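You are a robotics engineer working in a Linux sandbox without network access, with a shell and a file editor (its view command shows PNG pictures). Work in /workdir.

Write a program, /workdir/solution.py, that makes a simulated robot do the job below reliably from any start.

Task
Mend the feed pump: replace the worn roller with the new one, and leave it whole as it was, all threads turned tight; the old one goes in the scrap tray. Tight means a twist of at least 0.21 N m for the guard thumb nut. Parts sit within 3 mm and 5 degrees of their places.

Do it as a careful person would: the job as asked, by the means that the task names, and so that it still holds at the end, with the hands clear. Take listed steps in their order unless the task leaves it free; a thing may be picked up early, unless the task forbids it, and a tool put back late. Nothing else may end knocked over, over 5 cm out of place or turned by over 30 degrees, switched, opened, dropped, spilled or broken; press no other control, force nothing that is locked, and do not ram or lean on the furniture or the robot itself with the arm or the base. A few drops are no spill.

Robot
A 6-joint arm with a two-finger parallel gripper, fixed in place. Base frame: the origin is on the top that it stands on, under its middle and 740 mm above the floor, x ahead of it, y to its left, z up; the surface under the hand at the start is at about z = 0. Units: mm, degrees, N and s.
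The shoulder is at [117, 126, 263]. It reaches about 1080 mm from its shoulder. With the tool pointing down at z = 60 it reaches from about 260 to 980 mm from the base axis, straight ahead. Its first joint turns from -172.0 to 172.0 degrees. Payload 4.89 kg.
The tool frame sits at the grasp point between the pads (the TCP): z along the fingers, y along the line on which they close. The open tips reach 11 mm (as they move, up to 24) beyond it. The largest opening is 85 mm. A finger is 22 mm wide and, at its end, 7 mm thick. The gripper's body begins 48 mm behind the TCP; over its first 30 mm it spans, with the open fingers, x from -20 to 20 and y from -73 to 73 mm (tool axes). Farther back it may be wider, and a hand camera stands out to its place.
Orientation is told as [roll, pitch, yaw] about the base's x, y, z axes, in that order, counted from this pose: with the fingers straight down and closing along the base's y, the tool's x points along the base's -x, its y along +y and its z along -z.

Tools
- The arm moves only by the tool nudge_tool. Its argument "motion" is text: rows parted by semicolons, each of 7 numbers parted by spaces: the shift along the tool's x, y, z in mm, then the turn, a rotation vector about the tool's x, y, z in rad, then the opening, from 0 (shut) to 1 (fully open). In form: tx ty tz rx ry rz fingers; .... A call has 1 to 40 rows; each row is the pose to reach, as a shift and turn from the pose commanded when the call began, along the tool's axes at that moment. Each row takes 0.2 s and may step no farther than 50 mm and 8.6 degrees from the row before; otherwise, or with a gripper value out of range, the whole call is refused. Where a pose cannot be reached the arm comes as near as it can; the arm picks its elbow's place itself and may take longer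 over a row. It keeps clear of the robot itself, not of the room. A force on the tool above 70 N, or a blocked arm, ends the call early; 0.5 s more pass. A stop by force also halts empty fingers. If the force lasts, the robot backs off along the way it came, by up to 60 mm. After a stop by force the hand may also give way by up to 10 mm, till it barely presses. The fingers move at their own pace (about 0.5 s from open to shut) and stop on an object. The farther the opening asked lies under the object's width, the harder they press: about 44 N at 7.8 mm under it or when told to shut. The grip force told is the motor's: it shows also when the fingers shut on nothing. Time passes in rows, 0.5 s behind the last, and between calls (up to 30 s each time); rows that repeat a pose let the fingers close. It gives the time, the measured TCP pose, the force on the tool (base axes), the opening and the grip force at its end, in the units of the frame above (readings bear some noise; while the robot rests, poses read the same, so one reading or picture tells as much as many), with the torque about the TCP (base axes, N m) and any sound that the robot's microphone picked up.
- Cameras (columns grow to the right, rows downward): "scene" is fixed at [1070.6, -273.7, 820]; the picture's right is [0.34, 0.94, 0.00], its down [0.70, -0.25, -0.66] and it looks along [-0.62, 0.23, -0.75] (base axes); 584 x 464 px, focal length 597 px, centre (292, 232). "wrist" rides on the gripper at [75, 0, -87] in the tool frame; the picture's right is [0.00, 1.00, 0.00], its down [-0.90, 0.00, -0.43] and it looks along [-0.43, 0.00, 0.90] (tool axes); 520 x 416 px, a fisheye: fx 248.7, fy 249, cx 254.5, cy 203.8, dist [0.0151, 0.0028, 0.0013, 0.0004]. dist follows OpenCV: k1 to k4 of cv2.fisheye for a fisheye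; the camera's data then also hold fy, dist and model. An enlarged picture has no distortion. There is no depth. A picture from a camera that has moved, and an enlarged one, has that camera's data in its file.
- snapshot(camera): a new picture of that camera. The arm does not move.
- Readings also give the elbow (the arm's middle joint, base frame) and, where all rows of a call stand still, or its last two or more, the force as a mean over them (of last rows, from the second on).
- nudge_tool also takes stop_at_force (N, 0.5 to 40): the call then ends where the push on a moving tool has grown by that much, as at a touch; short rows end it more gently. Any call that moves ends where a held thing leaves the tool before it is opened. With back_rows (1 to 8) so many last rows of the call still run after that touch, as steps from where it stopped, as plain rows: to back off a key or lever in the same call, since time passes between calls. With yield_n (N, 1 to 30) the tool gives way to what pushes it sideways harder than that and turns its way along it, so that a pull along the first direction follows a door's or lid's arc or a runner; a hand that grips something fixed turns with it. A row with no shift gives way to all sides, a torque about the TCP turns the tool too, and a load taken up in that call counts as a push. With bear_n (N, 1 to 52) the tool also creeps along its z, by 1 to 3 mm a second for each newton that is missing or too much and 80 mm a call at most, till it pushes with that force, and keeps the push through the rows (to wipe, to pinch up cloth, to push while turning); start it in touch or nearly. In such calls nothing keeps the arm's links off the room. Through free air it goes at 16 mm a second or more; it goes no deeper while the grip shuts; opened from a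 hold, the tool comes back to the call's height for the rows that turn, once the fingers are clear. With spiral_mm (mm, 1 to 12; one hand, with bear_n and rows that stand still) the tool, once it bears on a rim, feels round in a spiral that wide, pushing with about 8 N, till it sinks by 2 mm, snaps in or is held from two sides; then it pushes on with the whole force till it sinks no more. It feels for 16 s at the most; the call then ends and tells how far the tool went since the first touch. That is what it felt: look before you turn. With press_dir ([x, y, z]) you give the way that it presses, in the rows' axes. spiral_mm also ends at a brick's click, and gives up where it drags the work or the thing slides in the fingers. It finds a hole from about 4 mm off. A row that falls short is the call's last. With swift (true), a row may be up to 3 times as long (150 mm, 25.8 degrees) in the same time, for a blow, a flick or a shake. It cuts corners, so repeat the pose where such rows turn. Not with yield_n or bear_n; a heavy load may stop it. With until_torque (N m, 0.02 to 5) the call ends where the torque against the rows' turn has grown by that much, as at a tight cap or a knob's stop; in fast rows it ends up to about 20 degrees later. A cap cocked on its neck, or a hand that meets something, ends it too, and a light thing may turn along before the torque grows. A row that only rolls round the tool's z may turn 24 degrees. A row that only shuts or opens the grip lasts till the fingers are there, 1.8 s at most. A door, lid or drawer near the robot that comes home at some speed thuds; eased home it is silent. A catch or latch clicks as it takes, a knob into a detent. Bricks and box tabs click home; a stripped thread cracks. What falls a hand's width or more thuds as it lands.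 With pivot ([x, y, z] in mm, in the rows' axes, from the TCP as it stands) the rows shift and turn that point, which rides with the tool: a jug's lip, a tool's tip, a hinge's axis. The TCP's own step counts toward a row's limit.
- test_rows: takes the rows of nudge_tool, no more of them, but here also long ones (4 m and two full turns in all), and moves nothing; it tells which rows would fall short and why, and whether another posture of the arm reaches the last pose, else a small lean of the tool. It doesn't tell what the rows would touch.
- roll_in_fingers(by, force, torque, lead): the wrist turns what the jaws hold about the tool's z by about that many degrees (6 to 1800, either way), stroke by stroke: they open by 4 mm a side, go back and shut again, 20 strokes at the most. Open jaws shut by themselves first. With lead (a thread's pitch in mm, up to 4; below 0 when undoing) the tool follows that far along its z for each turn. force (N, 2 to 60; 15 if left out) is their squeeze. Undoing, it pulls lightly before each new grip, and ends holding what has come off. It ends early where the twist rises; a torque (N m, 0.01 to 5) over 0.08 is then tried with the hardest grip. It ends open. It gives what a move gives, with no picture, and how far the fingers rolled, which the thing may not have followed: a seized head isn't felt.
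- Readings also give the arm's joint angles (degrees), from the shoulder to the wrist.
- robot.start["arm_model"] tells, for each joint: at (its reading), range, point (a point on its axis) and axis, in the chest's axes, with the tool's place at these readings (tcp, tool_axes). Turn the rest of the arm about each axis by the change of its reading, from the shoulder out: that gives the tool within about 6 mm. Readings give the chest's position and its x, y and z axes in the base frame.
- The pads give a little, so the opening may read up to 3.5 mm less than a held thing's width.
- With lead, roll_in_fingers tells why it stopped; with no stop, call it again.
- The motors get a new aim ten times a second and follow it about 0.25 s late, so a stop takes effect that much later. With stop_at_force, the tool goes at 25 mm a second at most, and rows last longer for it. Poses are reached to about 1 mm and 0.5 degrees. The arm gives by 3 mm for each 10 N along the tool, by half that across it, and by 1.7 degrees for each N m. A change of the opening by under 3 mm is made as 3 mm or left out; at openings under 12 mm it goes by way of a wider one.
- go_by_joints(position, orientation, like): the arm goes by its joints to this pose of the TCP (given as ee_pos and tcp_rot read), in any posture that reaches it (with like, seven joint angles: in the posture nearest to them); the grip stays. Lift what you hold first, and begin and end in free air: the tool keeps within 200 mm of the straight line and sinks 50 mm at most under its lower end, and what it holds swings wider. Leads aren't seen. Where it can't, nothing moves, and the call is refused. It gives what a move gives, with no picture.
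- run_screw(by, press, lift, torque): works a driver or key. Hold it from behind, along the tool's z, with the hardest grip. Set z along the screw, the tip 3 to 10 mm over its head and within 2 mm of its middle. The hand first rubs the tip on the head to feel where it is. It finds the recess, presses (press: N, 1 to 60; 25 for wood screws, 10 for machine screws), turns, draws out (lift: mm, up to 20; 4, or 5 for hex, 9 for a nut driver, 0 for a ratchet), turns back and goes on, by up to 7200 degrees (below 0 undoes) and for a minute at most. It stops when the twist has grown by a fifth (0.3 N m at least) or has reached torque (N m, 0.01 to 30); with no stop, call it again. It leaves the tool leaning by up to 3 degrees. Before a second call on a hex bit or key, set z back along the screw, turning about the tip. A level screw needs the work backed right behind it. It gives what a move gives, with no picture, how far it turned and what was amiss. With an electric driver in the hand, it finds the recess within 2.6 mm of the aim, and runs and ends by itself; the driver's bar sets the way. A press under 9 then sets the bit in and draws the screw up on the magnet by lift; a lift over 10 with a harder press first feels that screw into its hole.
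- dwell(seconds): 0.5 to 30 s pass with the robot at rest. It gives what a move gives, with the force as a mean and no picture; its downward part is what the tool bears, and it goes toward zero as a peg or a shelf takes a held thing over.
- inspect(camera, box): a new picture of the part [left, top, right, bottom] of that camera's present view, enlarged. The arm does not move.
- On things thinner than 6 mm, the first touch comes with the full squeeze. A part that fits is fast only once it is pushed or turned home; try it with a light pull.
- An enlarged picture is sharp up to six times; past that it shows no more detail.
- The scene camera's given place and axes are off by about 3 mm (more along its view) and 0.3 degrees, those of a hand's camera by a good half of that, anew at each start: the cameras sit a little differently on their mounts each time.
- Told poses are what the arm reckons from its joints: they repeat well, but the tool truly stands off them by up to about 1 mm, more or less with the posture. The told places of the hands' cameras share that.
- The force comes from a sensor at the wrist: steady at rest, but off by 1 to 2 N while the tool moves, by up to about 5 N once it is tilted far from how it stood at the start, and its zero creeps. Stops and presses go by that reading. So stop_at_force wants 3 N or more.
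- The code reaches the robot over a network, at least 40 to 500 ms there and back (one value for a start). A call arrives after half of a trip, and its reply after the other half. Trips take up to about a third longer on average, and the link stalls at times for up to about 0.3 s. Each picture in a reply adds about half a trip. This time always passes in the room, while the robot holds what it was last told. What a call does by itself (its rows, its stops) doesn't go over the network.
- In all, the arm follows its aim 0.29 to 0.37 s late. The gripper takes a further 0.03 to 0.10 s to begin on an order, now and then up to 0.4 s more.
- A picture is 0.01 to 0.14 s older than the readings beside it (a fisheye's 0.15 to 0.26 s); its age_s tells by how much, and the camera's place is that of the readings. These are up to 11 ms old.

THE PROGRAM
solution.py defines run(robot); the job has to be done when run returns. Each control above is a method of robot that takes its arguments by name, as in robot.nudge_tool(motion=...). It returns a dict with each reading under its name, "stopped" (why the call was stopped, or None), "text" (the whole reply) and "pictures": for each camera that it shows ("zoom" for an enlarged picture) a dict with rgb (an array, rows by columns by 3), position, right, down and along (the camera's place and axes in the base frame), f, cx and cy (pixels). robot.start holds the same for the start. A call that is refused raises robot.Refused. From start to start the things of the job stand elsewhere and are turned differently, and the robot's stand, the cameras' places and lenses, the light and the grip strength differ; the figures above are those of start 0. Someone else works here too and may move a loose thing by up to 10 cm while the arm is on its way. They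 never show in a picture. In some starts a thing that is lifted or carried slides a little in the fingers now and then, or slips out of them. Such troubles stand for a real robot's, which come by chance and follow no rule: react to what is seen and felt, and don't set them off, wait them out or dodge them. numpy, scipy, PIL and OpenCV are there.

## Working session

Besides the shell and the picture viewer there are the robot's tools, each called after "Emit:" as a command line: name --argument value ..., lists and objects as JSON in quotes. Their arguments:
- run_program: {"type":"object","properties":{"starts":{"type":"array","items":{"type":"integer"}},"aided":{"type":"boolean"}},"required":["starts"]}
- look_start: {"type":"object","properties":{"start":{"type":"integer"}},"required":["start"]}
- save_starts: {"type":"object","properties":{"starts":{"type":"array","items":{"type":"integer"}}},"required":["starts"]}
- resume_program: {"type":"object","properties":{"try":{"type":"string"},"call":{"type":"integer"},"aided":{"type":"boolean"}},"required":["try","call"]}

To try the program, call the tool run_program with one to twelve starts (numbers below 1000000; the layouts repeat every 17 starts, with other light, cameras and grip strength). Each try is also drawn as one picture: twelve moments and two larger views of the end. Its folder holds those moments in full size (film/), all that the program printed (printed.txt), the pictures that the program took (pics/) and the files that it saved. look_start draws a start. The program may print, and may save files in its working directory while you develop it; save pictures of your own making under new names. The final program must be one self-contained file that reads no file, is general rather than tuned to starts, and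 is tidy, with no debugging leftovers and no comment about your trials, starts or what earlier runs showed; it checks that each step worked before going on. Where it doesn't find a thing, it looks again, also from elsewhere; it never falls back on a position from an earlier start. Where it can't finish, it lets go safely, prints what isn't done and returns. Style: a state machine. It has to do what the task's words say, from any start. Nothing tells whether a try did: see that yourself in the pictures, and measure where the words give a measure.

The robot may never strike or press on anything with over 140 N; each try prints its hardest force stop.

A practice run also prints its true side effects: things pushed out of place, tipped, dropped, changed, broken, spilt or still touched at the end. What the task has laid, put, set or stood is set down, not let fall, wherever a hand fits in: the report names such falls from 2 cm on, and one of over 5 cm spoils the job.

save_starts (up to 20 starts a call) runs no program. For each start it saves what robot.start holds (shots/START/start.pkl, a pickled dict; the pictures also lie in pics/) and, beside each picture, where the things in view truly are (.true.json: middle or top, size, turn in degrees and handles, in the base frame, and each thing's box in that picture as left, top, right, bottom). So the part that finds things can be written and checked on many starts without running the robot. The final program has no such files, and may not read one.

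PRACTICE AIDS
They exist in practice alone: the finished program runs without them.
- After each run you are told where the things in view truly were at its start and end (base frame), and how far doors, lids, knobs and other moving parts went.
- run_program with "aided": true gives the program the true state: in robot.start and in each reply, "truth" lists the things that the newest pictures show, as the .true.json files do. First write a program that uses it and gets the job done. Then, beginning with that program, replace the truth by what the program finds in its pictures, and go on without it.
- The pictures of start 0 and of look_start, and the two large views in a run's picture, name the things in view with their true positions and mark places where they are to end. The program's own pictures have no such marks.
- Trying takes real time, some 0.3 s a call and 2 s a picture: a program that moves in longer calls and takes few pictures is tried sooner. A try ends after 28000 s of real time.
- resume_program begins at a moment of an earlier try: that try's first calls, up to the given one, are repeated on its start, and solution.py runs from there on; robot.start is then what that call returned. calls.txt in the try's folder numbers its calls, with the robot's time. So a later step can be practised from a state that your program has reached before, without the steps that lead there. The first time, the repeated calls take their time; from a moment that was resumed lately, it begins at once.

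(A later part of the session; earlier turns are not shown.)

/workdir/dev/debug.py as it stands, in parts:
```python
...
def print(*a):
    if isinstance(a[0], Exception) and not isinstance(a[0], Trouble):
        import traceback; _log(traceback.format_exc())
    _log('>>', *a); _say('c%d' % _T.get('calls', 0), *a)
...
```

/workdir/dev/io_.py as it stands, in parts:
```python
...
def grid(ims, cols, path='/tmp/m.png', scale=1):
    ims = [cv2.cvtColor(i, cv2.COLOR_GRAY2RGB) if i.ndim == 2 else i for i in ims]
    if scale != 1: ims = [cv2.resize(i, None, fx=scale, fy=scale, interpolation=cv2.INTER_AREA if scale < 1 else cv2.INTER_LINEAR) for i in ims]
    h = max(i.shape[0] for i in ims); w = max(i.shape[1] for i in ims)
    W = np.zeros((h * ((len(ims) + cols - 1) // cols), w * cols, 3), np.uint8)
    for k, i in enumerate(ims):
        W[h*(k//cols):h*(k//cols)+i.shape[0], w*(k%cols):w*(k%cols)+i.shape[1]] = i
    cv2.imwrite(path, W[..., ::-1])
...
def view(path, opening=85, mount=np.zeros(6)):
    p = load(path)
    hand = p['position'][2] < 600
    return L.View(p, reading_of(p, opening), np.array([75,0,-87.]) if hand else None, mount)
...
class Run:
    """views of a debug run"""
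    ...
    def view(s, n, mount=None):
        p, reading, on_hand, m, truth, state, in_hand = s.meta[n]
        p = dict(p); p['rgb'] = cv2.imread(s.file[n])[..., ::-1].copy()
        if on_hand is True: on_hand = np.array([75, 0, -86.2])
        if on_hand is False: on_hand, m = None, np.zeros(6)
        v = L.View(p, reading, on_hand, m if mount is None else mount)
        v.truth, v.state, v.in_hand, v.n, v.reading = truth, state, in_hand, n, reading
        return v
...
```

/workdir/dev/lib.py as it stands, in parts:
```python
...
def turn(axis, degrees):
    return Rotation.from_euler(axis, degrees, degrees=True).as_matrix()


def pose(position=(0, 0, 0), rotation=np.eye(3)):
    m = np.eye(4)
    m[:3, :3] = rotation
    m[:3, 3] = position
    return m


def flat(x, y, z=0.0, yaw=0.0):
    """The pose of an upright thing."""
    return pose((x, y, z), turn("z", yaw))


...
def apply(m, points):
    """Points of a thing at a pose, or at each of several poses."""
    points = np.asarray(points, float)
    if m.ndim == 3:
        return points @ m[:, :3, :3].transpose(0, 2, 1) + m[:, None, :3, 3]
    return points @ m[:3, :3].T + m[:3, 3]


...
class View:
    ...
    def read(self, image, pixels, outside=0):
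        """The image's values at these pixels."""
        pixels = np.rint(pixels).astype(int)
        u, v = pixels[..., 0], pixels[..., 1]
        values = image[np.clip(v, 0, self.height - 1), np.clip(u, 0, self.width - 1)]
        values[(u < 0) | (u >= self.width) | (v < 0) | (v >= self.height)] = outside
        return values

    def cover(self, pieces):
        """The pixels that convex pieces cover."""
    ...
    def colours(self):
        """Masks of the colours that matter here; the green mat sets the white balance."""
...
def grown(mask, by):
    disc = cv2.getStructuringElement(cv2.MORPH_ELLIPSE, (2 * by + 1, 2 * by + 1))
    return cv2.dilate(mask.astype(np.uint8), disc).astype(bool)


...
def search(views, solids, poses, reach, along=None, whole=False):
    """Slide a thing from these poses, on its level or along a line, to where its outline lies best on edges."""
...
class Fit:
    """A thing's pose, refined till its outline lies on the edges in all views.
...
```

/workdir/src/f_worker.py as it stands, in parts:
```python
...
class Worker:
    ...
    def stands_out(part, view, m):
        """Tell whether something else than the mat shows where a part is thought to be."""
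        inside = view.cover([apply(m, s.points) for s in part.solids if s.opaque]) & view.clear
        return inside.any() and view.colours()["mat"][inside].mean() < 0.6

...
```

```bash
cd /workdir; grep -n "nut pic89\|nut pic91\|nut pic109\|nut pic723" runs/027_start2055/log.txt | cut -c1-200; sed -n 196,210p runs/027_start2055/log.txt | cut -c1-220; cat > /tmp/so.py <<'E'
import sys,re; sys.path.insert(0,'/workdir/dev')
from io_ import *
import lib as L
R=Run('/workdir/runs/027_start2055')
ims=[]
for n in (89,91,109,723):
    v=R.view(n)
    c=v.colours()
    im=v.rgb.astype(np.uint8).copy()
    m=im.copy(); m[c['mat']]=(0,200,0)
    ims+=[im,m]
grid(ims,4,scale=0.7)
E
python3 /tmp/so.py
```

```text
205:      fit#139 nut pic89 match 0.82 seen 1.00 p [ 353.1 -208.6   15. ] yaw -133.7 tilt 90.1 moved [-0.3  0.1  0. ] 
207:      fit#140 nut pic91 match 0.61 seen 1.00 p [ 353.3 -207.3   15. ] yaw -135.0 tilt 90.1 moved [-0.4  0.1  0. ] 
275:      fit#198 nut pic109 match 0.72 seen 1.00 p [ 353.2 -207.5   15. ] yaw 133.9 tilt 90.0 moved [-0.3  0.3  0. ] 
2556:      fit#2070 nut pic723 match 0.55 seen 1.00 p [ 353.8 -207.5   15. ] yaw 135.0 tilt 90.0 moved [-0.2  0.1  0. ] 
3180:      fit#2601 nut pic890 match 0.62 seen 1.00 p [ 173.2 -287.4   15. ] yaw 142.4 tilt 90.0 moved [-0.4  0.3  0. ] 
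3181:      fit#2602 nut pic890 match 0.62 seen 1.00 p [ 173.2 -287.4   15. ] yaw 142.4 tilt 90.0 moved [-0.  0.  0.] 
3182:      fit#2603 nut pic890 match 0.65 seen 1.00 p [ 177.4 -281.7    4.6] yaw 143.0 tilt 30.0 moved [-0.7  0.3  0. ] 
3183:      fit#2604 nut pic890 match 0.65 seen 1.00 p [ 177.4 -281.7    4.6] yaw 143.0 tilt 30.0 moved [-0.  0.  0.] 
3184:      fit#2605 nut pic890 match 0.75 seen 1.00 p [ 179.9 -278.1    0.1] yaw 1.1 tilt 0.0 moved [-0.2 -0.   0. ] 
3185:      fit#2606 nut pic890 match 0.75 seen 1.00 p [ 179.9 -278.1    0.1] yaw 1.1 tilt 0.0 moved [-0.  0.  0.] 
3186:      fit#2607 nut pic890 match 0.74 seen 1.00 p [ 178.3 -279.4   16. ] yaw -179.3 tilt 180.0 moved [ 0.1 -0.1  0. ] 
3187:      fit#2608 nut pic890 match 0.75 seen 1.00 p [ 178.3 -279.4   16. ] yaw -179.3 tilt 180.0 moved [0. 0. 0.] 
3188:      fit#2609 nut pic891 match 0.30 seen 0.40 p [ 542.3 -138.3   15. ] yaw 161.4 tilt 90.0 moved [ 0. -0.  0.] 
3189:      fit#2610 nut pic891 match 0.30 seen 0.40 p [ 542.3 -138.3   15. ] yaw 161.4 tilt 90.0 moved [0. 0. 0.] 
3190:      fit#2611 nut pic891 match 0.01 seen 0.82 p [ 547.5 -122.5    4.6] yaw 54.0 tilt 30.0 moved [-0.3 -0.3 -0. ] 
3191:      fit#2612 nut pic891 match 0.01 seen 0.82 p [ 547.5 -122.5    4.6] yaw 54.0 tilt 30.0 moved [-0. -0.  0.] 
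3192:      fit#2613 nut pic891 match 0.02 seen 0.85 p [ 512.1 -112.9    0.1] yaw 0.0 tilt 0.0 moved [-0.5  0.7  0. ] 
3193:      fit#2614 nut pic891 match 0.02 seen 0.85 p [ 512.1 -112.9    0.1] yaw 0.0 tilt 0.0 moved [-0. -0.  0.] 
3194:      fit#2615 nut pic891 match 0.14 seen 0.54 p [ 509.6 -125.3   16. ] yaw 180.0 tilt 180.0 moved [1.7 0.3 0. ] 
3195:      fit#2616 nut pic891 match 0.15 seen 0.54 p [ 509.6 -125.3   16. ] yaw 180.0 tilt 180.0 moved [0. 0. 0.] 
3199:      fit#2617 nut pic893 match 0.71 seen 1.00 p [ 352.7 -208.8   15. ] yaw 137.1 tilt 90.0 moved [-0.   0.1  0. ] 
3200:      fit#2618 nut pic893 match 0.80 seen 1.00 p [ 352.5 -208.8   15. ] yaw 137.1 tilt 90.0 moved [-0.3  0.   0. ] 
3201:      fit#2619 nut pic895 match 0.72 seen 1.00 p [ 352.9 -208.8   15. ] yaw 137.1 tilt 90.0 moved [ 0.2 -0.   0. ] 
3202:      fit#2620 nut pic897 match 0.64 seen 1.00 p [ 352.8 -208.8   15. ] yaw 137.1 tilt 90.0 moved [0.1 0.  0. ] 
3203:      fit#2621 nut pic893 match 0.75 seen 1.00 p [ 352.7 -208.9   14.4] yaw -129.0 tilt 90.6 moved [-0.  -0.  -0.6] 
3204:      fit#2622 nut pic893 match 0.77 seen 1.00 p [ 352.5 -208.9   14.4] yaw -129.0 tilt 90.6 moved [-0.2  0.   0. ] 
3205:      fit#2623 nut pic895 match 0.77 seen 1.00 p [ 352.7 -208.9   14.4] yaw -129.0 tilt 90.6 moved [ 0. -0.  0.] 
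3206:      fit#2624 nut pic897 match 0.78 seen 1.00 p [ 352.7 -208.7   14.4] yaw -129.0 tilt 90.6 moved [-0.   0.2  0. ] 
3207:      fit#2625 nut pic893 match 0.23 seen 1.00 p [ 364.4 -193.1    4.6] yaw -15.3 tilt 30.0 moved [ 0.4 -0.1  0. ] 
3208:      fit#2626 nut pic893 match 0.21 seen 1.00 p [ 364.2 -193.1    4.6] yaw -15.3 tilt 30.0 moved [-0.1  0.   0. ] 
3209:      fit#2627 nut pic895 match 0.21 seen 1.00 p [ 364.4 -193.3    4.6] yaw -15.3 tilt 30.0 moved [-0.  -0.1  0. ] 
3210:      fit#2628 nut pic897 match 0.29 seen 1.00 p [ 364.5 -193.1    4.6] yaw -15.3 tilt 30.0 moved [0.1 0.1 0. ] 
3211:      fit#2629 nut pic893 match 0.24 seen 1.00 p [ 364.4 -192.6    4.6] yaw -13.9 tilt 32.6 moved [0.5 0.4 0.1] 
3212:      fit#2630 nut pic893 match 0.22 seen 1.00 p [ 364.4 -192.5    4.6] yaw -13.9 tilt 32.6 moved [0.  0.1 0. ] 
3213:      fit#2631 nut pic895 match 0.20 seen 1.00 p [ 364.4 -192.6    4.6] yaw -13.9 tilt 32.6 moved [ 0. -0.  0.] 
3214:      fit#2632 nut pic897 match 0.29 seen 1.00 p [ 364.4 -192.7    4.6] yaw -13.9 tilt 32.6 moved [-0.  -0.1  0. ] 
3215:      fit#2633 nut pic893 match 0.20 seen 1.00 p [ 359.4 -204.    16. ] yaw 178.0 tilt 180.0 moved [-0.1 -0.  -0. ] 
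3216:      fit#2634 nut pic893 match 0.23 seen 1.00 p [ 359.7 -204.    16. ] yaw 178.0 tilt 180.0 moved [ 0.2 -0.1  0. ] 
3217:      fit#2635 nut pic895 match 0.29 seen 1.00 p [ 359.3 -203.8   16. ] yaw 178.0 tilt 180.0 moved [-0.2  0.2  0. ] 
3218:      fit#2636 nut pic897 match 0.19 seen 1.00 p [ 359.6 -204.    16. ] yaw 178.0 tilt 180.0 moved [ 0.1 -0.   0. ] 
3219:      fit#2637 nut pic893 match 0.24 seen 1.00 p [ 359.1 -203.8   14.7] yaw -179.6 tilt 173.5 moved [-0.4  0.1 -1.3] 
3220:      fit#2638 nut pic893 match 0.20 seen 1.00 p [ 359.2 -203.7   14.7] yaw -179.6 tilt 173.5 moved [0.1 0.1 0. ] 
3221:      fit#2639 nut pic895 match 0.33 seen 1.00 p [ 359.  -203.7   14.7] yaw -179.6 tilt 173.5 moved [-0.1  0.1  0. ] 
3222:      fit#2640 nut pic897 match 0.20 seen 1.00 p [ 359.1 -203.8   14.7] yaw -179.6 tilt 173.5 moved [ 0. -0.  0.] 
3223:      fit#2641 nut pic893 match 0.22 seen 1.00 p [ 360.7 -199.2    0.1] yaw -0.1 tilt 0.0 moved [0.1 0.  0. ] 
3224:      fit#2642 nut pic893 match 0.17 seen 1.00 p [ 360.7 -199.2    0.1] yaw -0.1 tilt 0.0 moved [-0. -0.  0.] 
3225:      fit#2643 nut pic895 match 0.31 seen 1.00 p [ 360.7 -199.2    0.1] yaw -0.1 tilt 0.0 moved [ 0. -0.  0.] 
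3226:      fit#2644 nut pic897 match 0.19 seen 1.00 p [ 360.7 -199.1    0.1] yaw -0.1 tilt 0.0 moved [0. 0. 0.] 
3227:      fit#2645 nut pic893 match 0.21 seen 1.00 p [ 361.8 -199.6    0.3] yaw 4.5 tilt 5.3 moved [ 1.1 -0.4  0.2] 
3228:      fit#2646 nut pic893 match 0.18 seen 1.00 p [ 361.7 -199.6    0.3] yaw 4.5 tilt 5.3 moved [-0.1 -0.   0. ] 
3229:      fit#2647 nut pic895 match 0.30 seen 1.00 p [ 361.8 -199.7    0.3] yaw 4.5 tilt 5.3 moved [ 0. -0.  0.] 
3230:      fit#2648 nut pic897 match 0.18 seen 1.00 p [ 361.9 -199.5    0.3] yaw 4.5 tilt 5.3 moved [0.1 0.1 0. ] 
3267:      fit#2675 nut pic911 match 0.69 seen 1.00 p [ 353.  -208.8   15. ] yaw 137.0 tilt 90.0 moved [ 0.1 -0.   0. ] 
3268:      fit#2676 nut pic911 match 0.79 seen 1.00 p [ 352.9 -208.9   15. ] yaw 137.0 tilt 90.0 moved [-0.2 -0.   0. ] 
3269:      fit#2677 nut pic913 match 0.69 seen 1.00 p [ 353.2 -208.8   15. ] yaw 137.0 tilt 90.0 moved [0.1 0.  0. ] 
3270:      fit#2678 nut pic915 match 0.64 seen 1.00 p [ 353.1 -208.8   15. ] yaw 137.0 tilt 90.0 moved [0.1 0.  0. ] 
3271:      fit#2679 nut pic911 match 0.75 seen 1.00 p [ 353.  -208.9   14.5] yaw -127.9 tilt 90.7 moved [ 0.  -0.1 -0.5] 
3272:      fit#2680 nut pic911 match 0.76 seen 1.00 p [ 353.  -209.    14.5] yaw -127.9 tilt 90.7 moved [ 0.  -0.1  0. ] 
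3273:      fit#2681 nut pic913 match 0.74 seen 1.00 p [ 353.  -208.9   14.5] yaw -127.9 tilt 90.7 moved [ 0. -0.  0.] 
3274:      fit#2682 nut pic915 match 0.81 seen 1.00 p [ 352.9 -208.7   14.5] yaw -127.9 tilt 90.7 moved [-0.1  0.2  0. ] 
3275:      fit#2683 nut pic911 match 0.23 seen 1.00 p [ 365.2 -193.1    4.6] yaw -22.4 tilt 30.0 moved [-0.3  0.2  0. ] 
3276:      fit#2684 nut pic911 match 0.21 seen 1.00 p [ 365.3 -193.     4.6] yaw -22.4 tilt 30.0 moved [0.2 0.1 0. ] 
3277:      fit#2685 nut pic913 match 0.22 seen 1.00 p [ 365.1 -193.     4.6] yaw -22.4 tilt 30.0 moved [-0.1  0.   0. ] 
3278:      fit#2686 nut pic915 match 0.28 seen 1.00 p [ 365.1 -193.1    4.6] yaw -22.4 tilt 30.0 moved [-0.  -0.1  0. ] 
3279:      fit#2687 nut pic911 match 0.23 seen 1.00 p [ 365.4 -193.2    4.1] yaw -26.4 tilt 30.2 moved [-0.1  0.  -0.5] 
3280:      fit#2688 nut pic911 match 0.20 seen 1.00 p [ 365.5 -193.1    4.1] yaw -26.4 tilt 30.2 moved [0.1 0.1 0. ] 
3281:      fit#2689 nut pic913 match 0.20 seen 1.00 p [ 365.4 -193.2    4.1] yaw -26.4 tilt 30.2 moved [-0.  0.  0.] 
3282:      fit#2690 nut pic915 match 0.28 seen 1.00 p [ 365.4 -193.3    4.1] yaw -26.4 tilt 30.2 moved [-0.  -0.1  0. ] 
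3283:      fit#2691 nut pic911 match 0.21 seen 1.00 p [ 357.3 -201.5   16. ] yaw -179.7 tilt 180.0 moved [-0.1  0.  -0. ] 
3284:      fit#2692 nut pic911 match 0.19 seen 1.00 p [ 357.3 -201.6   16. ] yaw -179.7 tilt 180.0 moved [ 0.  -0.1  0. ] 
3285:      fit#2693 nut pic913 match 0.24 seen 1.00 p [ 357.3 -201.6   16. ] yaw -179.7 tilt 180.0 moved [-0. -0.  0.] 
3286:      fit#2694 nut pic915 match 0.26 seen 1.00 p [ 357.1 -201.4   16. ] yaw -179.7 tilt 180.0 moved [-0.1  0.2  0. ] 
3287:      fit#2695 nut pic911 match 0.24 seen 1.00 p [ 357.3 -201.4   16.9] yaw 176.6 tilt 175.4 moved [-0.1  0.1  0.9] 
3288:      fit#2696 nut pic911 match 0.19 seen 1.00 p [ 357.3 -201.3   16.9] yaw 176.6 tilt 175.4 moved [0.  0.1 0. ] 
3289:      fit#2697 nut pic913 match 0.27 seen 1.00 p [ 357.4 -201.4   16.9] yaw 176.6 tilt 175.4 moved [0.1 0.  0. ] 
3290:      fit#2698 nut pic915 match 0.27 seen 1.00 p [ 357.2 -201.4   16.9] yaw 176.6 tilt 175.4 moved [-0.  0.  0.] 
3291:      fit#2699 nut pic911 match 0.22 seen 1.00 p [ 361.  -199.1    0.1] yaw 0.6 tilt 0.0 moved [ 0.   0.1 -0. ] 
3292:      fit#2700 nut pic911 match 0.18 seen 1.00 p [ 360.9 -199.1    0.1] yaw 0.6 tilt 0.0 moved [-0.  0.  0.] 
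3293:      fit#2701 nut pic913 match 0.31 seen 1.00 p [ 360.9 -199.1    0.1] yaw 0.6 tilt 0.0 moved [-0. -0.  0.] 
3294:      fit#2702 nut pic915 match 0.20 seen 1.00 p [ 361.1 -199.1    0.1] yaw 0.6 tilt 0.0 moved [0.1 0.1 0. ] 
3295:      fit#2703 nut pic911 match 0.22 seen 1.00 p [ 362.3 -199.     0.2] yaw -1.7 tilt 6.5 moved [1.4 0.2 0.1] 
3296:      fit#2704 nut pic911 match 0.17 seen 1.00 p [ 362.2 -199.     0.2] yaw -1.7 tilt 6.5 moved [-0.1  0.   0. ] 
3297:      fit#2705 nut pic913 match 0.30 seen 1.00 p [ 362.3 -199.1    0.2] yaw -1.7 tilt 6.5 moved [ 0. -0.  0.] 
3298:      fit#2706 nut pic915 match 0.19 seen 1.00 p [ 362.2 -199.     0.2] yaw -1.7 tilt 6.5 moved [-0.1 -0.   0. ] 
3302:      fit#2707 nut pic919 match 0.78 seen 1.00 p [ 352.8 -208.4   15. ] yaw 136.2 tilt 90.0 moved [-0.2  0.4  0. ] 
      fit#137 nut pic81 match 0.44 seen 0.80 p [ 356.6 -207.3   51.6] yaw -124.3 tilt 109.2 moved [ 0.4  0.4 -0.2] 
      fit#138 nut pic81 match 0.35 seen 0.82 p [ 356.8 -207.4   51.6] yaw -144.0 tilt 74.2 moved [ 0.  -0.2  0.5] 
    c82 t154 n2  p[346.1, -217.8, 37.9] r[-0.1, 57.8, -135.4] F[0.4, 2.4, -1.0] Tz -0.16 w28.8 j6 29 
    c83 t156 n7 {'stop_at_force': 4} p[346.1, -217.6, 24.8] r[-0.2, 57.9, -135.4] F[0.4, 2.2, -0.1] Tz -0.09 w28.8 j6 29 stopped in row 7: FORCE; LINE
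    c84 t158 n1  p[346.1, -217.6, 24.8] r[-0.2, 57.9, -135.4] F[0.7, 1.9, -0.7] Tz -0.08 w40.8 j6 29 
    c85 t159 n2  p[346.1, -218.0, 54.7] r[-0.2, 57.8, -135.4] F[1.0, 2.2, -1.4] Tz -0.10 w40.8 j6 29 
STATE fetch thumb nut 1 c85 cpu 15
      truth thumb nut[358, -203, 14]/136/90
    c87 t163 n12  p[354.6, -210.3, 192.3] r[0.0, -0.1, -135.0] F[-0.2, 0.8, -0.9] Tz 0.01 w43.9 j6 78 
      fit#139 nut pic89 match 0.82 seen 1.00 p [ 353.1 -208.6   15. ] yaw -133.7 tilt 90.1 moved [-0.3  0.1  0. ] 
    c90 t166 n8  p[360.8, -182.2, 60.1] r[15.6, -13.6, -137.5] F[0.5, 0.2, -0.2] Tz -0.02 w43.7 j6 90 
      fit#140 nut pic91 match 0.61 seen 1.00 p [ 353.3 -207.3   15. ] yaw -135.0 tilt 90.1 moved [-0.4  0.1  0. ] 
>> the thumb nut 1 is not where it was
STATE find_again thumb nut 1 c91 cpu 16
    c93 t172 n25  p[384.0, -205.3, 379.8] r[0.0, -0.2, -30.5] F[0.8, 1.0, -1.1] Tz 0.01 w85.2 j6 -22 
```

View /tmp/m.png

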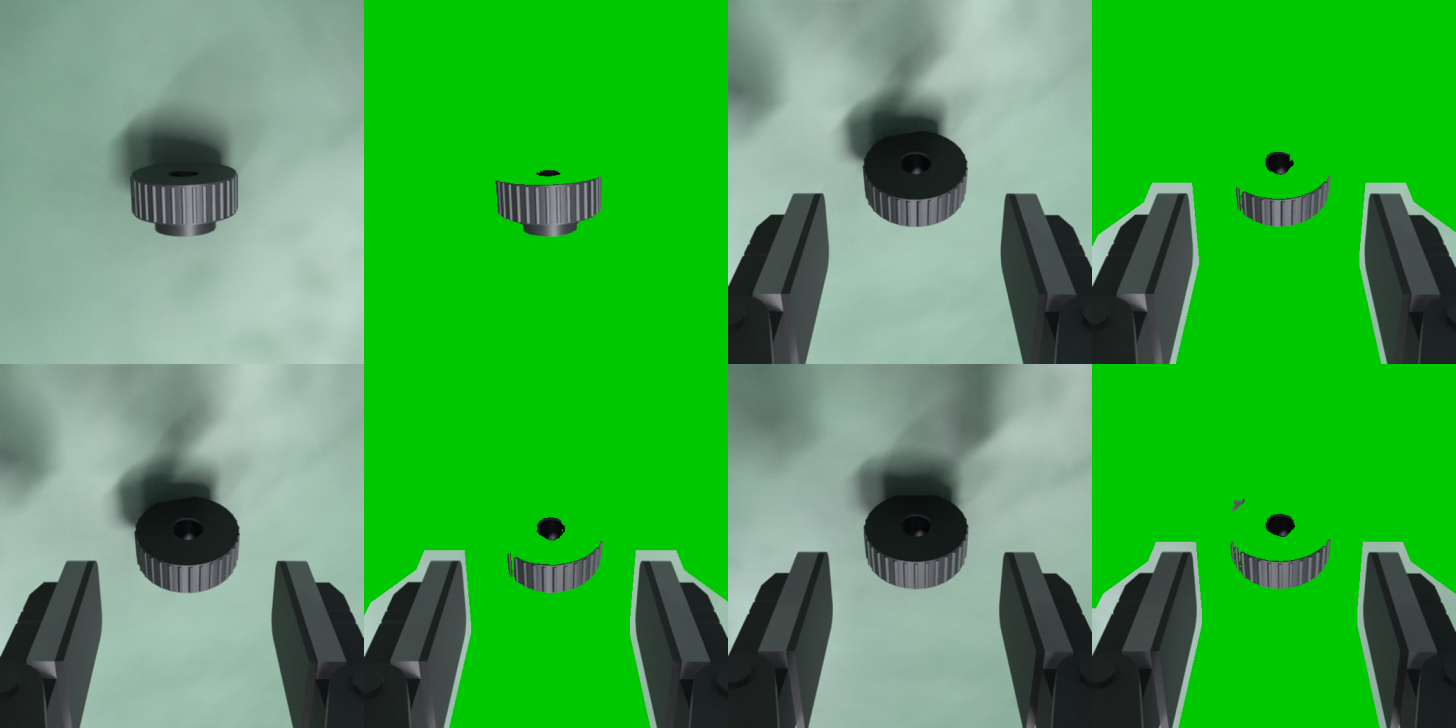

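```bash
cd /workdir; cat > /tmp/so.py <<'E'
import sys,re; sys.path.insert(0,'/workdir/dev')
from io_ import *
import lib as L
R=Run('/workdir/runs/027_start2055')
log=open('/workdir/runs/027_start2055/log.txt').read().split('\n')
for i,l in enumerate(log):
    if 'not where' in l:
        p=log[i-1]
        g=re.search(r'pic(\d+) match ([\d.]+).*p \[(.*?)\] yaw (\S+) tilt (\S+)',p)
        if not g: print(p); continue
        n=int(g[1]); v=R.view(n); pos=[float(x) for x in g[3].split()]
        best=None
        for yaw in range(0,360,15):
            m=L.flat(*pos[:2],0,yaw)@L.pose((0,0,15),L.turn('x',90))
            f=L.Fit([v],L.NUT,L.search([v],L.NUT,[m],4)[0],(5,5,0,0,0,5))
            if best is None or f.match>best.match: best=f
        inside=v.cover([L.apply(best.pose,s.points) for s in L.NUT if s.opaque])&v.clear
        ring=L.grown(inside,12)&~L.grown(inside,2)&v.clear
        mat=v.colours()['mat']
        print(n,g[2],'%.2f'%best.match,'mat %.2f'%mat[inside].mean(),'in %.0f ring %.0f'%(np.median(v.channels[...,0][inside]),np.median(v.channels[...,0][ring])))
E
python3 /tmp/so.py
```

```text
91 0.61 0.61 mat 0.67 in 29 ring 177
109 0.72 0.72 mat 0.66 in 28 ring 174
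127 0.63 0.64 mat 0.67 in 27 ring 168
145 0.66 0.66 mat 0.66 in 26 ring 162
163 0.69 0.69 mat 0.66 in 25 ring 159
181 0.64 0.64 mat 0.67 in 24 ring 156
199 0.62 0.62 mat 0.67 in 26 ring 163
217 0.65 0.65 mat 0.67 in 24 ring 156
235 0.69 0.69 mat 0.66 in 25 ring 158
265 0.69 0.69 mat 0.67 in 24 ring 157
283 0.66 0.66 mat 0.66 in 25 ring 159
301 0.64 0.64 mat 0.67 in 26 ring 166
319 0.77 0.63 mat 0.66 in 28 ring 181
723 0.55 0.60 mat 0.65 in 24 ring 164
741 0.63 0.63 mat 0.65 in 23 ring 159
759 0.62 0.63 mat 0.65 in 25 ring 172
777 0.61 0.63 mat 0.65 in 25 ring 168
795 0.70 0.70 mat 0.66 in 26 ring 165
813 0.63 0.63 mat 0.66 in 24 ring 156
831 0.63 0.63 mat 0.66 in 29 ring 177
849 0.63 0.63 mat 0.66 in 24 ring 157
867 0.63 0.64 mat 0.66 in 26 ring 163
885 0.70 0.70 mat 0.66 in 30 ring 179
903 0.63 0.63 mat 0.66 in 27 ring 169
921 0.62 0.62 mat 0.67 in 24 ring 156
939 0.69 0.69 mat 0.66 in 27 ring 169
```

```bash
cd /workdir; sed -i 's/view.colours()\["mat"\]\[inside\].mean() < 0.6/view.colours()["mat"][inside].mean() < 0.8/' src/f_worker.py; grep -n '< 0.8' src/f_worker.py; cat dev/drops.py; grep -v "fit#" runs/027_start2050/log.txt | awk '/ c30[0-9] |c30[0-9] /{f=1} f' | sed -n 1,90p | cut -c1-210
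```

```text
84:        return inside.any() and view.colours()["mat"][inside].mean() < 0.8
202:        if not fit or fit.match < 0.8:


# ======== drop practice
import random as _random
_D = dict(left=Counter(), fuse=None, rng=None)
_PER = 2
def _drop_call(s, **k):
    job = _T.get('job')
    if _D['rng'] is None:
        _D['rng'] = _random.Random(str(s.start['ee_pos']) + str(float(np.asarray(s.start['pictures']['scene']['rgb']).mean())) + 'a')
    rng = _D['rng']
    held = job is not None and job.in_hand is not None and not job.part.fitted and job.arm.opening == 0
    if not held:
        _D['fuse'] = None
        return _Spy.__getattr__(s, 'nudge_tool')(**k)
    key = (job.part.name, job.part in job.to_remove)
    if _D['fuse'] is None:
        _D['fuse'] = 1e9
        if tilt_of(job.in_hand) > 176 and _D['left'][key] < _PER:
            _D['left'][key] += 1
            if rng.random() < 0.65: _D['fuse'] = rng.uniform(0.6, 4.5)
    rows = k['motion'].split('; ')
    if _D['fuse'] > 0.2 * len(rows):
        _D['fuse'] -= 0.2 * len(rows) + 0.6
        return _Spy.__getattr__(s, 'nudge_tool')(**k)
    n = max(0, int(_D['fuse'] / 0.2))
    rows = (rows + rows[-1:] * 3)[:min(n + 3, 40)]
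    rows = rows[:n] + [r.rsplit(' ', 1)[0] + ' %.3f' % ((job.part.width + 7) / 85) for r in rows[n:]]
    _D['fuse'] = None
    _log('DROP', key)
    r = dict(_Spy.__getattr__(s, 'nudge_tool')(motion='; '.join(rows)))
    r['stopped'] = 'the held thing left the tool'
    return r
_Spy.nudge_tool = _drop_call
_gu = Job.give_up
def _give_up(self):
    part = self.part
    _log('LOST', part and part.name)
    if part is None or part is self.guard or part.fitted or _D.setdefault('lost', Counter())[part] > 0: return _gu(self)
    _D['lost'][part] += 1
    if self.in_hand is not None:
        try: self.put_down()
        except Exception: return _gu(self)
    part.pose = None
    self.to_remove = [p for p in self.to_remove if p is not part]; self.to_fit = [p for p in self.to_fit if p is not part]
    return self.choose
Job.give_up = _give_up
_fa = Job.find_again
def _find_again(self):
    _D['n'] = _D.get('n', 0) + 1
    if _D['n'] > 1:
        _D['n'] = 0
        return self.give_up
    r = _fa(self)
    if r == self.choose:
        _D['n'] = 0
        t = self.sought
        _log('FOUND', t.name, (apply(t.pose, t.middle) if t in self.parts else t.pose[:3, 3]).round(1), 'tilt %.0f yaw %.0f' % (tilt_of(t.pose), yaw_of(t.pose)))
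    return r
Job.find_again = _find_again
MOST_VISITS = 14
    c300 t595 n2  p[360.8, -403.0, 115.9] r[0.0, -0.1, -62.8] F[0.1, 0.4, 0.9] Tz 0.02 w34.6 j6 -6 
    c301 t597 n4 {'stop_at_force': 6} p[361.0, -402.1, 98.2] r[0.0, 0.0, -62.8] F[0.3, -0.7, 0.2] Tz 0.03 w34.6 j6 -6 
    c302 t599 n1  p[361.0, -402.1, 98.3] r[0.0, 0.0, -62.8] F[0.3, -0.1, 0.6] Tz 0.02 w19.1 j6 -6 
    c303 t601 n8 {'stop_at_force': 15} p[360.8, -402.8, 136.5] r[0.0, -0.1, -62.8] F[0.3, 0.0, -0.1] Tz 0.01 w19.1 j6 -6 
STATE scrap worn roller c303 cpu 96
      truth rn roller[361, -403, 111]/-34/0
DROP ('worn roller', True)
    c305 t605 n10  p[508.4, -531.7, 191.4] r[0.2, 0.0, -48.0] F[0.0, 0.3, 0.6] Tz 0.00 w26.6 j6 -13 heard: thud
    c306 t606 n1  p[508.2, -531.7, 191.5] r[0.2, 0.0, -48.0] F[0.1, 0.1, 0.4] Tz -0.01 w0.0 j6 -13 
>> the worn roller has left the fingers
STATE retrieve worn roller c306 cpu 97
    c307 t608 n2  p[508.4, -531.5, 192.2] r[0.2, 0.0, -48.0] F[0.2, 0.0, 0.6] Tz -0.02 w85.3 j6 -13 
STATE find_again worn roller c307 cpu 97
      truth crap tray[510, -533, 15]/-78/0 rn roller[504, -503, 13]/-108/90
    c309 t611 n7  p[501.4, -482.7, 380.6] r[-0.3, -0.1, -46.1] F[0.6, -0.4, 0.3] Tz 0.00 w85.3 j6 -13 
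    c315 t617 n4  p[402.7, -477.2, 380.8] r[-0.2, -0.1, -46.1] F[0.4, 0.1, 0.2] Tz 0.01 w85.3 j6 -21 
    c321 t623 n5  p[531.6, -599.4, 380.4] r[-0.3, 0.0, -46.1] F[0.0, 0.3, 0.8] Tz 0.02 w85.3 j6 -16 
    c325 t628 n8  p[351.0, -384.2, 250.8] r[-0.5, 0.0, -48.9] F[0.3, 0.3, 0.4] Tz 0.01 w85.3 j6 -20 
    c327 t632 n8  p[351.3, -384.6, 200.4] r[0.0, -0.4, -139.0] F[0.4, 0.1, 0.6] Tz 0.01 w85.3 j6 70 
    c329 t635 n7  p[351.2, -384.6, 200.3] r[0.3, -0.2, 131.1] F[0.5, 0.4, 0.7] Tz 0.04 w85.3 j6 160 
    c332 t652 n18  p[528.1, -306.1, 379.8] r[-0.2, 0.1, -46.1] F[0.1, 0.1, 0.2] Tz 0.00 w85.3 j6 -1 
    c337 t657 n6  p[659.8, -473.7, 379.7] r[-0.2, 0.2, -46.2] F[0.5, 0.4, 0.6] Tz 0.00 w85.3 j6 -2 
    c343 t663 n5  p[525.2, -600.0, 380.5] r[-0.2, 0.1, -46.2] F[0.5, 0.0, 0.6] Tz 0.02 w85.3 j6 -16 
    c348 t669 n8  p[345.1, -333.2, 380.3] r[-0.1, -0.2, -47.2] F[0.3, -0.2, 0.5] Tz 0.01 w85.3 j6 -20 
    c354 t674 n4  p[251.2, -332.9, 380.6] r[0.0, -0.1, -47.6] F[0.6, 0.1, 0.5] Tz 0.00 w85.3 j6 -33 
    c360 t681 n7  p[450.7, -525.5, 380.1] r[-0.1, 0.0, -47.6] F[0.2, 0.7, 0.3] Tz 0.01 w85.3 j6 -18 
    c365 t686 n4  p[508.7, -532.3, 250.4] r[-0.2, 0.1, -41.0] F[0.1, 0.6, 0.9] Tz 0.01 w85.3 j6 -20 
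    c367 t689 n8  p[508.1, -532.6, 200.8] r[0.0, -0.3, -131.1] F[0.4, 0.1, 0.5] Tz 0.02 w85.3 j6 70 
    c369 t692 n7  p[508.5, -532.6, 200.7] r[0.0, -0.2, 138.9] F[0.3, 0.2, 0.5] Tz 0.00 w85.3 j6 160 
FOUND worn roller [ 504.  -502.6   14. ] tilt 90 yaw -108
STATE fetch worn roller c370 cpu 119
    c372 t698 n4  p[515.9, -507.4, 192.5] r[0.1, -0.3, 162.0] F[0.3, -0.5, 0.6] Tz -0.01 w33.5 j6 139 
    c375 t701 n7  p[513.7, -506.4, 61.1] r[0.2, -14.2, 161.8] F[0.3, 0.6, 1.1] Tz 0.04 w33.5 j6 143 
    c377 t704 n2  p[514.9, -507.3, 61.3] r[0.2, -14.2, 161.8] F[0.1, 0.7, 0.7] Tz 0.04 w33.5 j6 143 
    c378 t706 n6 {'stop_at_force': 6} p[508.5, -505.5, 32.3] r[0.2, -14.2, 161.8] F[0.3, -0.1, 1.4] Tz 0.03 w33.5 j6 142 
    c379 t707 n1  p[508.5, -505.4, 32.4] r[0.2, -14.2, 161.8] F[0.1, -0.5, 2.0] Tz -0.01 w18.4 j6 142 
    c380 t710 n8 {'stop_at_force': 15} p[508.3, -505.3, 70.3] r[0.2, -14.2, 161.8] F[0.3, 0.6, 0.6] Tz 0.01 w18.4 j6 142 
STATE scrap worn roller c380 cpu 119
      truth rn roller[504, -504, 51]/-108/90
    c382 t713 n7  p[508.7, -532.6, 192.5] r[0.2, -0.1, 162.4] F[0.7, 0.2, 0.8] Tz 0.02 w18.4 j6 137 
      truth rn roller[509, -532, 173]/-77/76
    c384 t716 n4  p[508.2, -533.2, 76.0] r[0.2, -0.2, 162.4] F[0.2, 0.0, 0.2] Tz 0.04 w18.4 j6 137 
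      truth rn roller[508, -533, 56]/-77/76
    c387 t718 n2  p[508.2, -533.4, 48.8] r[0.2, -0.2, 162.4] F[-0.3, 0.2, 0.2] Tz 0.01 w18.4 j6 137 
    c388 t721 n8 {'stop_at_force': 4} p[508.3, -533.3, 35.9] r[0.2, -0.2, 162.4] F[0.5, -0.2, 1.4] Tz 0.02 w18.4 j6 137 stopped in row 8: FORCE; LINE
    c389 t723 n1  p[508.3, -533.3, 35.8] r[0.2, -0.2, 162.4] F[0.1, 0.1, 0.7] Tz 0.03 w31.7 j6 137 
    c390 t724 n2  p[508.1, -533.2, 65.8] r[0.2, -0.2, 162.4] F[0.0, 0.0, -0.1] Tz 0.00 w31.7 j6 137 
STATE fetch new roller c390 cpu 120
      truth rn roller[508, -533, 13]/-108/90
    c392 t730 n22  p[355.3, -226.2, 191.8] r[-0.1, -0.1, 32.0] F[0.3, -0.2, 0.5] Tz 0.01 w34.6 j6 -91 
    c395 t734 n6  p[346.2, -231.2, 57.6] r[0.1, -7.7, 31.9] F[-0.2, 0.4, 0.2] Tz 0.02 w34.6 j6 -98 
    c397 t736 n2  p[346.2, -231.1, 57.6] r[0.1, -7.7, 31.9] F[-0.2, 0.3, -0.1] Tz 0.02 w34.6 j6 -98 
    c398 t738 n6 {'stop_at_force': 6} p[350.0, -229.7, 27.5] r[0.1, -7.7, 31.9] F[0.3, 0.3, 0.4] Tz 0.01 w34.6 j6 -97 
    c399 t740 n1  p[349.9, -229.7, 27.5] r[0.1, -7.7, 31.9] F[0.6, 0.4, 0.6] Tz 0.02 w19.4 j6 -97 
STATE park new roller c399 cpu 120
      truth roller[355, -226, 13]/-95/0
    c401 t745 n15  p[612.0, -525.2, 191.0] r[0.0, -7.6, 30.1] F[-0.4, 0.5, 0.0] Tz 0.00 w19.4 j6 -86 
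      truth roller[618, -522, 177]/-97/0
    c403 t748 n4  p[612.1, -525.9, 67.4] r[-0.1, -7.6, 30.1] F[-0.5, 0.1, 0.5] Tz 0.04 w19.4 j6 -86 
      truth roller[618, -522, 53]/-97/0 sh bottle[1053, -465, 104]/-26/0
    c405 t750 n2  p[611.6, -525.4, 39.0] r[0.0, -7.6, 30.1] F[-0.6, -0.2, 0.1] Tz 0.03 w19.4 j6 -86 
    c406 t752 n7 {'stop_at_force': 4} p[612.0, -526.2, 27.7] r[-0.1, -7.6, 30.1] F[0.7, -0.4, 1.1] Tz 0.04 w19.4 j6 -86 stopped in row 7: FORCE; LINE
    c407 t754 n1  p[611.9, -526.2, 27.6] r[0.0, -7.6, 30.1] F[0.6, 0.2, 0.5] Tz 0.03 w31.7 j6 -86 
    c408 t755 n2  p[611.9, -525.9, 57.0] r[-0.1, -7.6, 30.1] F[0.5, -0.2, 0.2] Tz 0.01 w31.7 j6 -86 
STATE fetch new roller c408 cpu 121
      truth roller[618, -522, 13]/-96/0
    c410 t758 n6  p[617.6, -522.5, 191.9] r[0.0, -0.1, 30.1] F[0.1, -0.1, -0.3] Tz 0.02 w34.6 j6 -83 
    c413 t762 n6  p[617.5, -522.3, 55.6] r[0.0, 0.2, 30.0] F[0.0, 0.3, 0.5] Tz 0.01 w34.6 j6 -83 
    c415 t764 n2  p[617.5, -523.0, 55.6] r[0.0, 0.2, 30.0] F[0.2, 0.6, 0.5] Tz 0.02 w34.6 j6 -83 
    c416 t766 n4 {'stop_at_force': 6} p[616.6, -522.6, 38.3] r[0.0, 0.2, 30.0] F[0.4, -0.2, 1.0] Tz 0.01 w34.6 j6 -83 
    c417 t767 n1  p[616.8, -522.7, 38.7] r[0.0, 0.2, 30.0] F[0.1, 0.4, 1.1] Tz 0.00 w19.4 j6 -83 
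STATE slip_on new roller c417 cpu 122
      truth roller[617, -522, 13]/-96/0
    c419 t772 n15  p[360.6, -402.1, 192.2] r[-0.3, 0.0, -62.8] F[0.5, 0.2, 0.0] Tz 0.01 w19.4 j6 -6 
      truth roller[361, -403, 167]/171/0
    c421 t774 n2  p[360.5, -401.9, 146.5] r[-0.3, -0.1, -62.8] F[0.3, -0.1, 0.2] Tz 0.00 w19.4 j6 -6 
      truth roller[361, -402, 121]/171/0
    c424 t777 n2  p[360.5, -402.1, 136.9] r[-0.3, -0.1, -62.8] F[0.1, -0.4, 0.7] Tz 0.03 w19.4 j6 -6 
    c425 t781 n14 {'stop_at_force': 5} p[361.0, -402.5, 98.3] r[-0.3, -0.1, -62.8] F[0.2, -0.2, 1.3] Tz 0.01 w19.4 j6 -6 stopped in row 14: FORCE; LINE
    c426 t783 n1  p[361.0, -402.5, 98.2] r[-0.3, -0.1, -62.8] F[0.1, -0.2, 0.7] Tz 0.00 w31.7 j6 -6 
    c427 t784 n2  p[360.6, -401.9, 128.5] r[-0.3, -0.1, -62.8] F[0.0, -0.1, 0.3] Tz 0.00 w31.7 j6 -6 
STATE check_seat new roller c427 cpu 122
      truth roller[361, -403, 73]/171/0
STATE fetch spider c428 cpu 122
    c430 t789 n11  p[401.6, -570.0, 191.6] r[-0.1, 0.0, -0.4] F[0.4, -0.3, 0.1] Tz -0.01 w31.7 j6 -70 
    c433 t792 n6  p[401.5, -570.0, 51.8] r[-0.1, 0.0, 0.1] F[0.1, 0.1, 0.6] Tz 0.02 w31.7 j6 -71 
    c435 t795 n2  p[401.5, -570.0, 52.0] r[-0.2, 0.0, 0.0] F[0.2, -0.1, 0.4] Tz 0.02 w31.7 j6 -71 
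    c436 t797 n4 {'stop_at_force': 6} p[401.4, -570.0, 35.1] r[-0.1, 0.0, 0.0] F[0.5, 0.3, 0.6] Tz 0.04 w31.7 j6 -71 
    c437 t798 n1  p[401.4, -570.0, 35.2] r[-0.1, 0.0, 0.1] F[-0.1, 0.2, 1.0] Tz 0.01 w18.0 j6 -71 
STATE slip_on spider c437 cpu 123
```

```bash
cd /workdir; grep -v "fit#" runs/027_start2050/log.txt | grep -n "drive\|pump\b\|body" | grep truth | sed -E 's/(^[0-9]+):.*( [a-z ]*(drive|pump)\[[^ ]* [^ ]* [^ ]*).*/\1 \2/' | head -20; grep -m3 truth runs/027_start2050/log.txt | cut -c1-400
```

```text
2  drive[350, -388, 69]/-36/0
109  drive[351, -384, 69]/-33/0
461  drive[351, -383, 69]/-33/0
      truth crap tray[511, -533, 15]/-78/0 or spider[353, -384, 97]/-36/0 rn roller[359, -407, 73]/-36/0 roller[330, -386, 73]/-36/0 roller[356, -226, 13]/-95/0 roller[363, -371, 73]/-36/0 thumb nut[297, -350, 128]/-36/0 thumb nut[404, -426, 128]/-36/0 tor guard[350, -388, 125]/-36/0 ump drive[350, -388, 69]/-36/0
      truth p leaflet[447, -83, 133]/-43/0
      truth roller[329, -386, 73]/-36/0 thumb nut[297, -350, 152]/71/0
```

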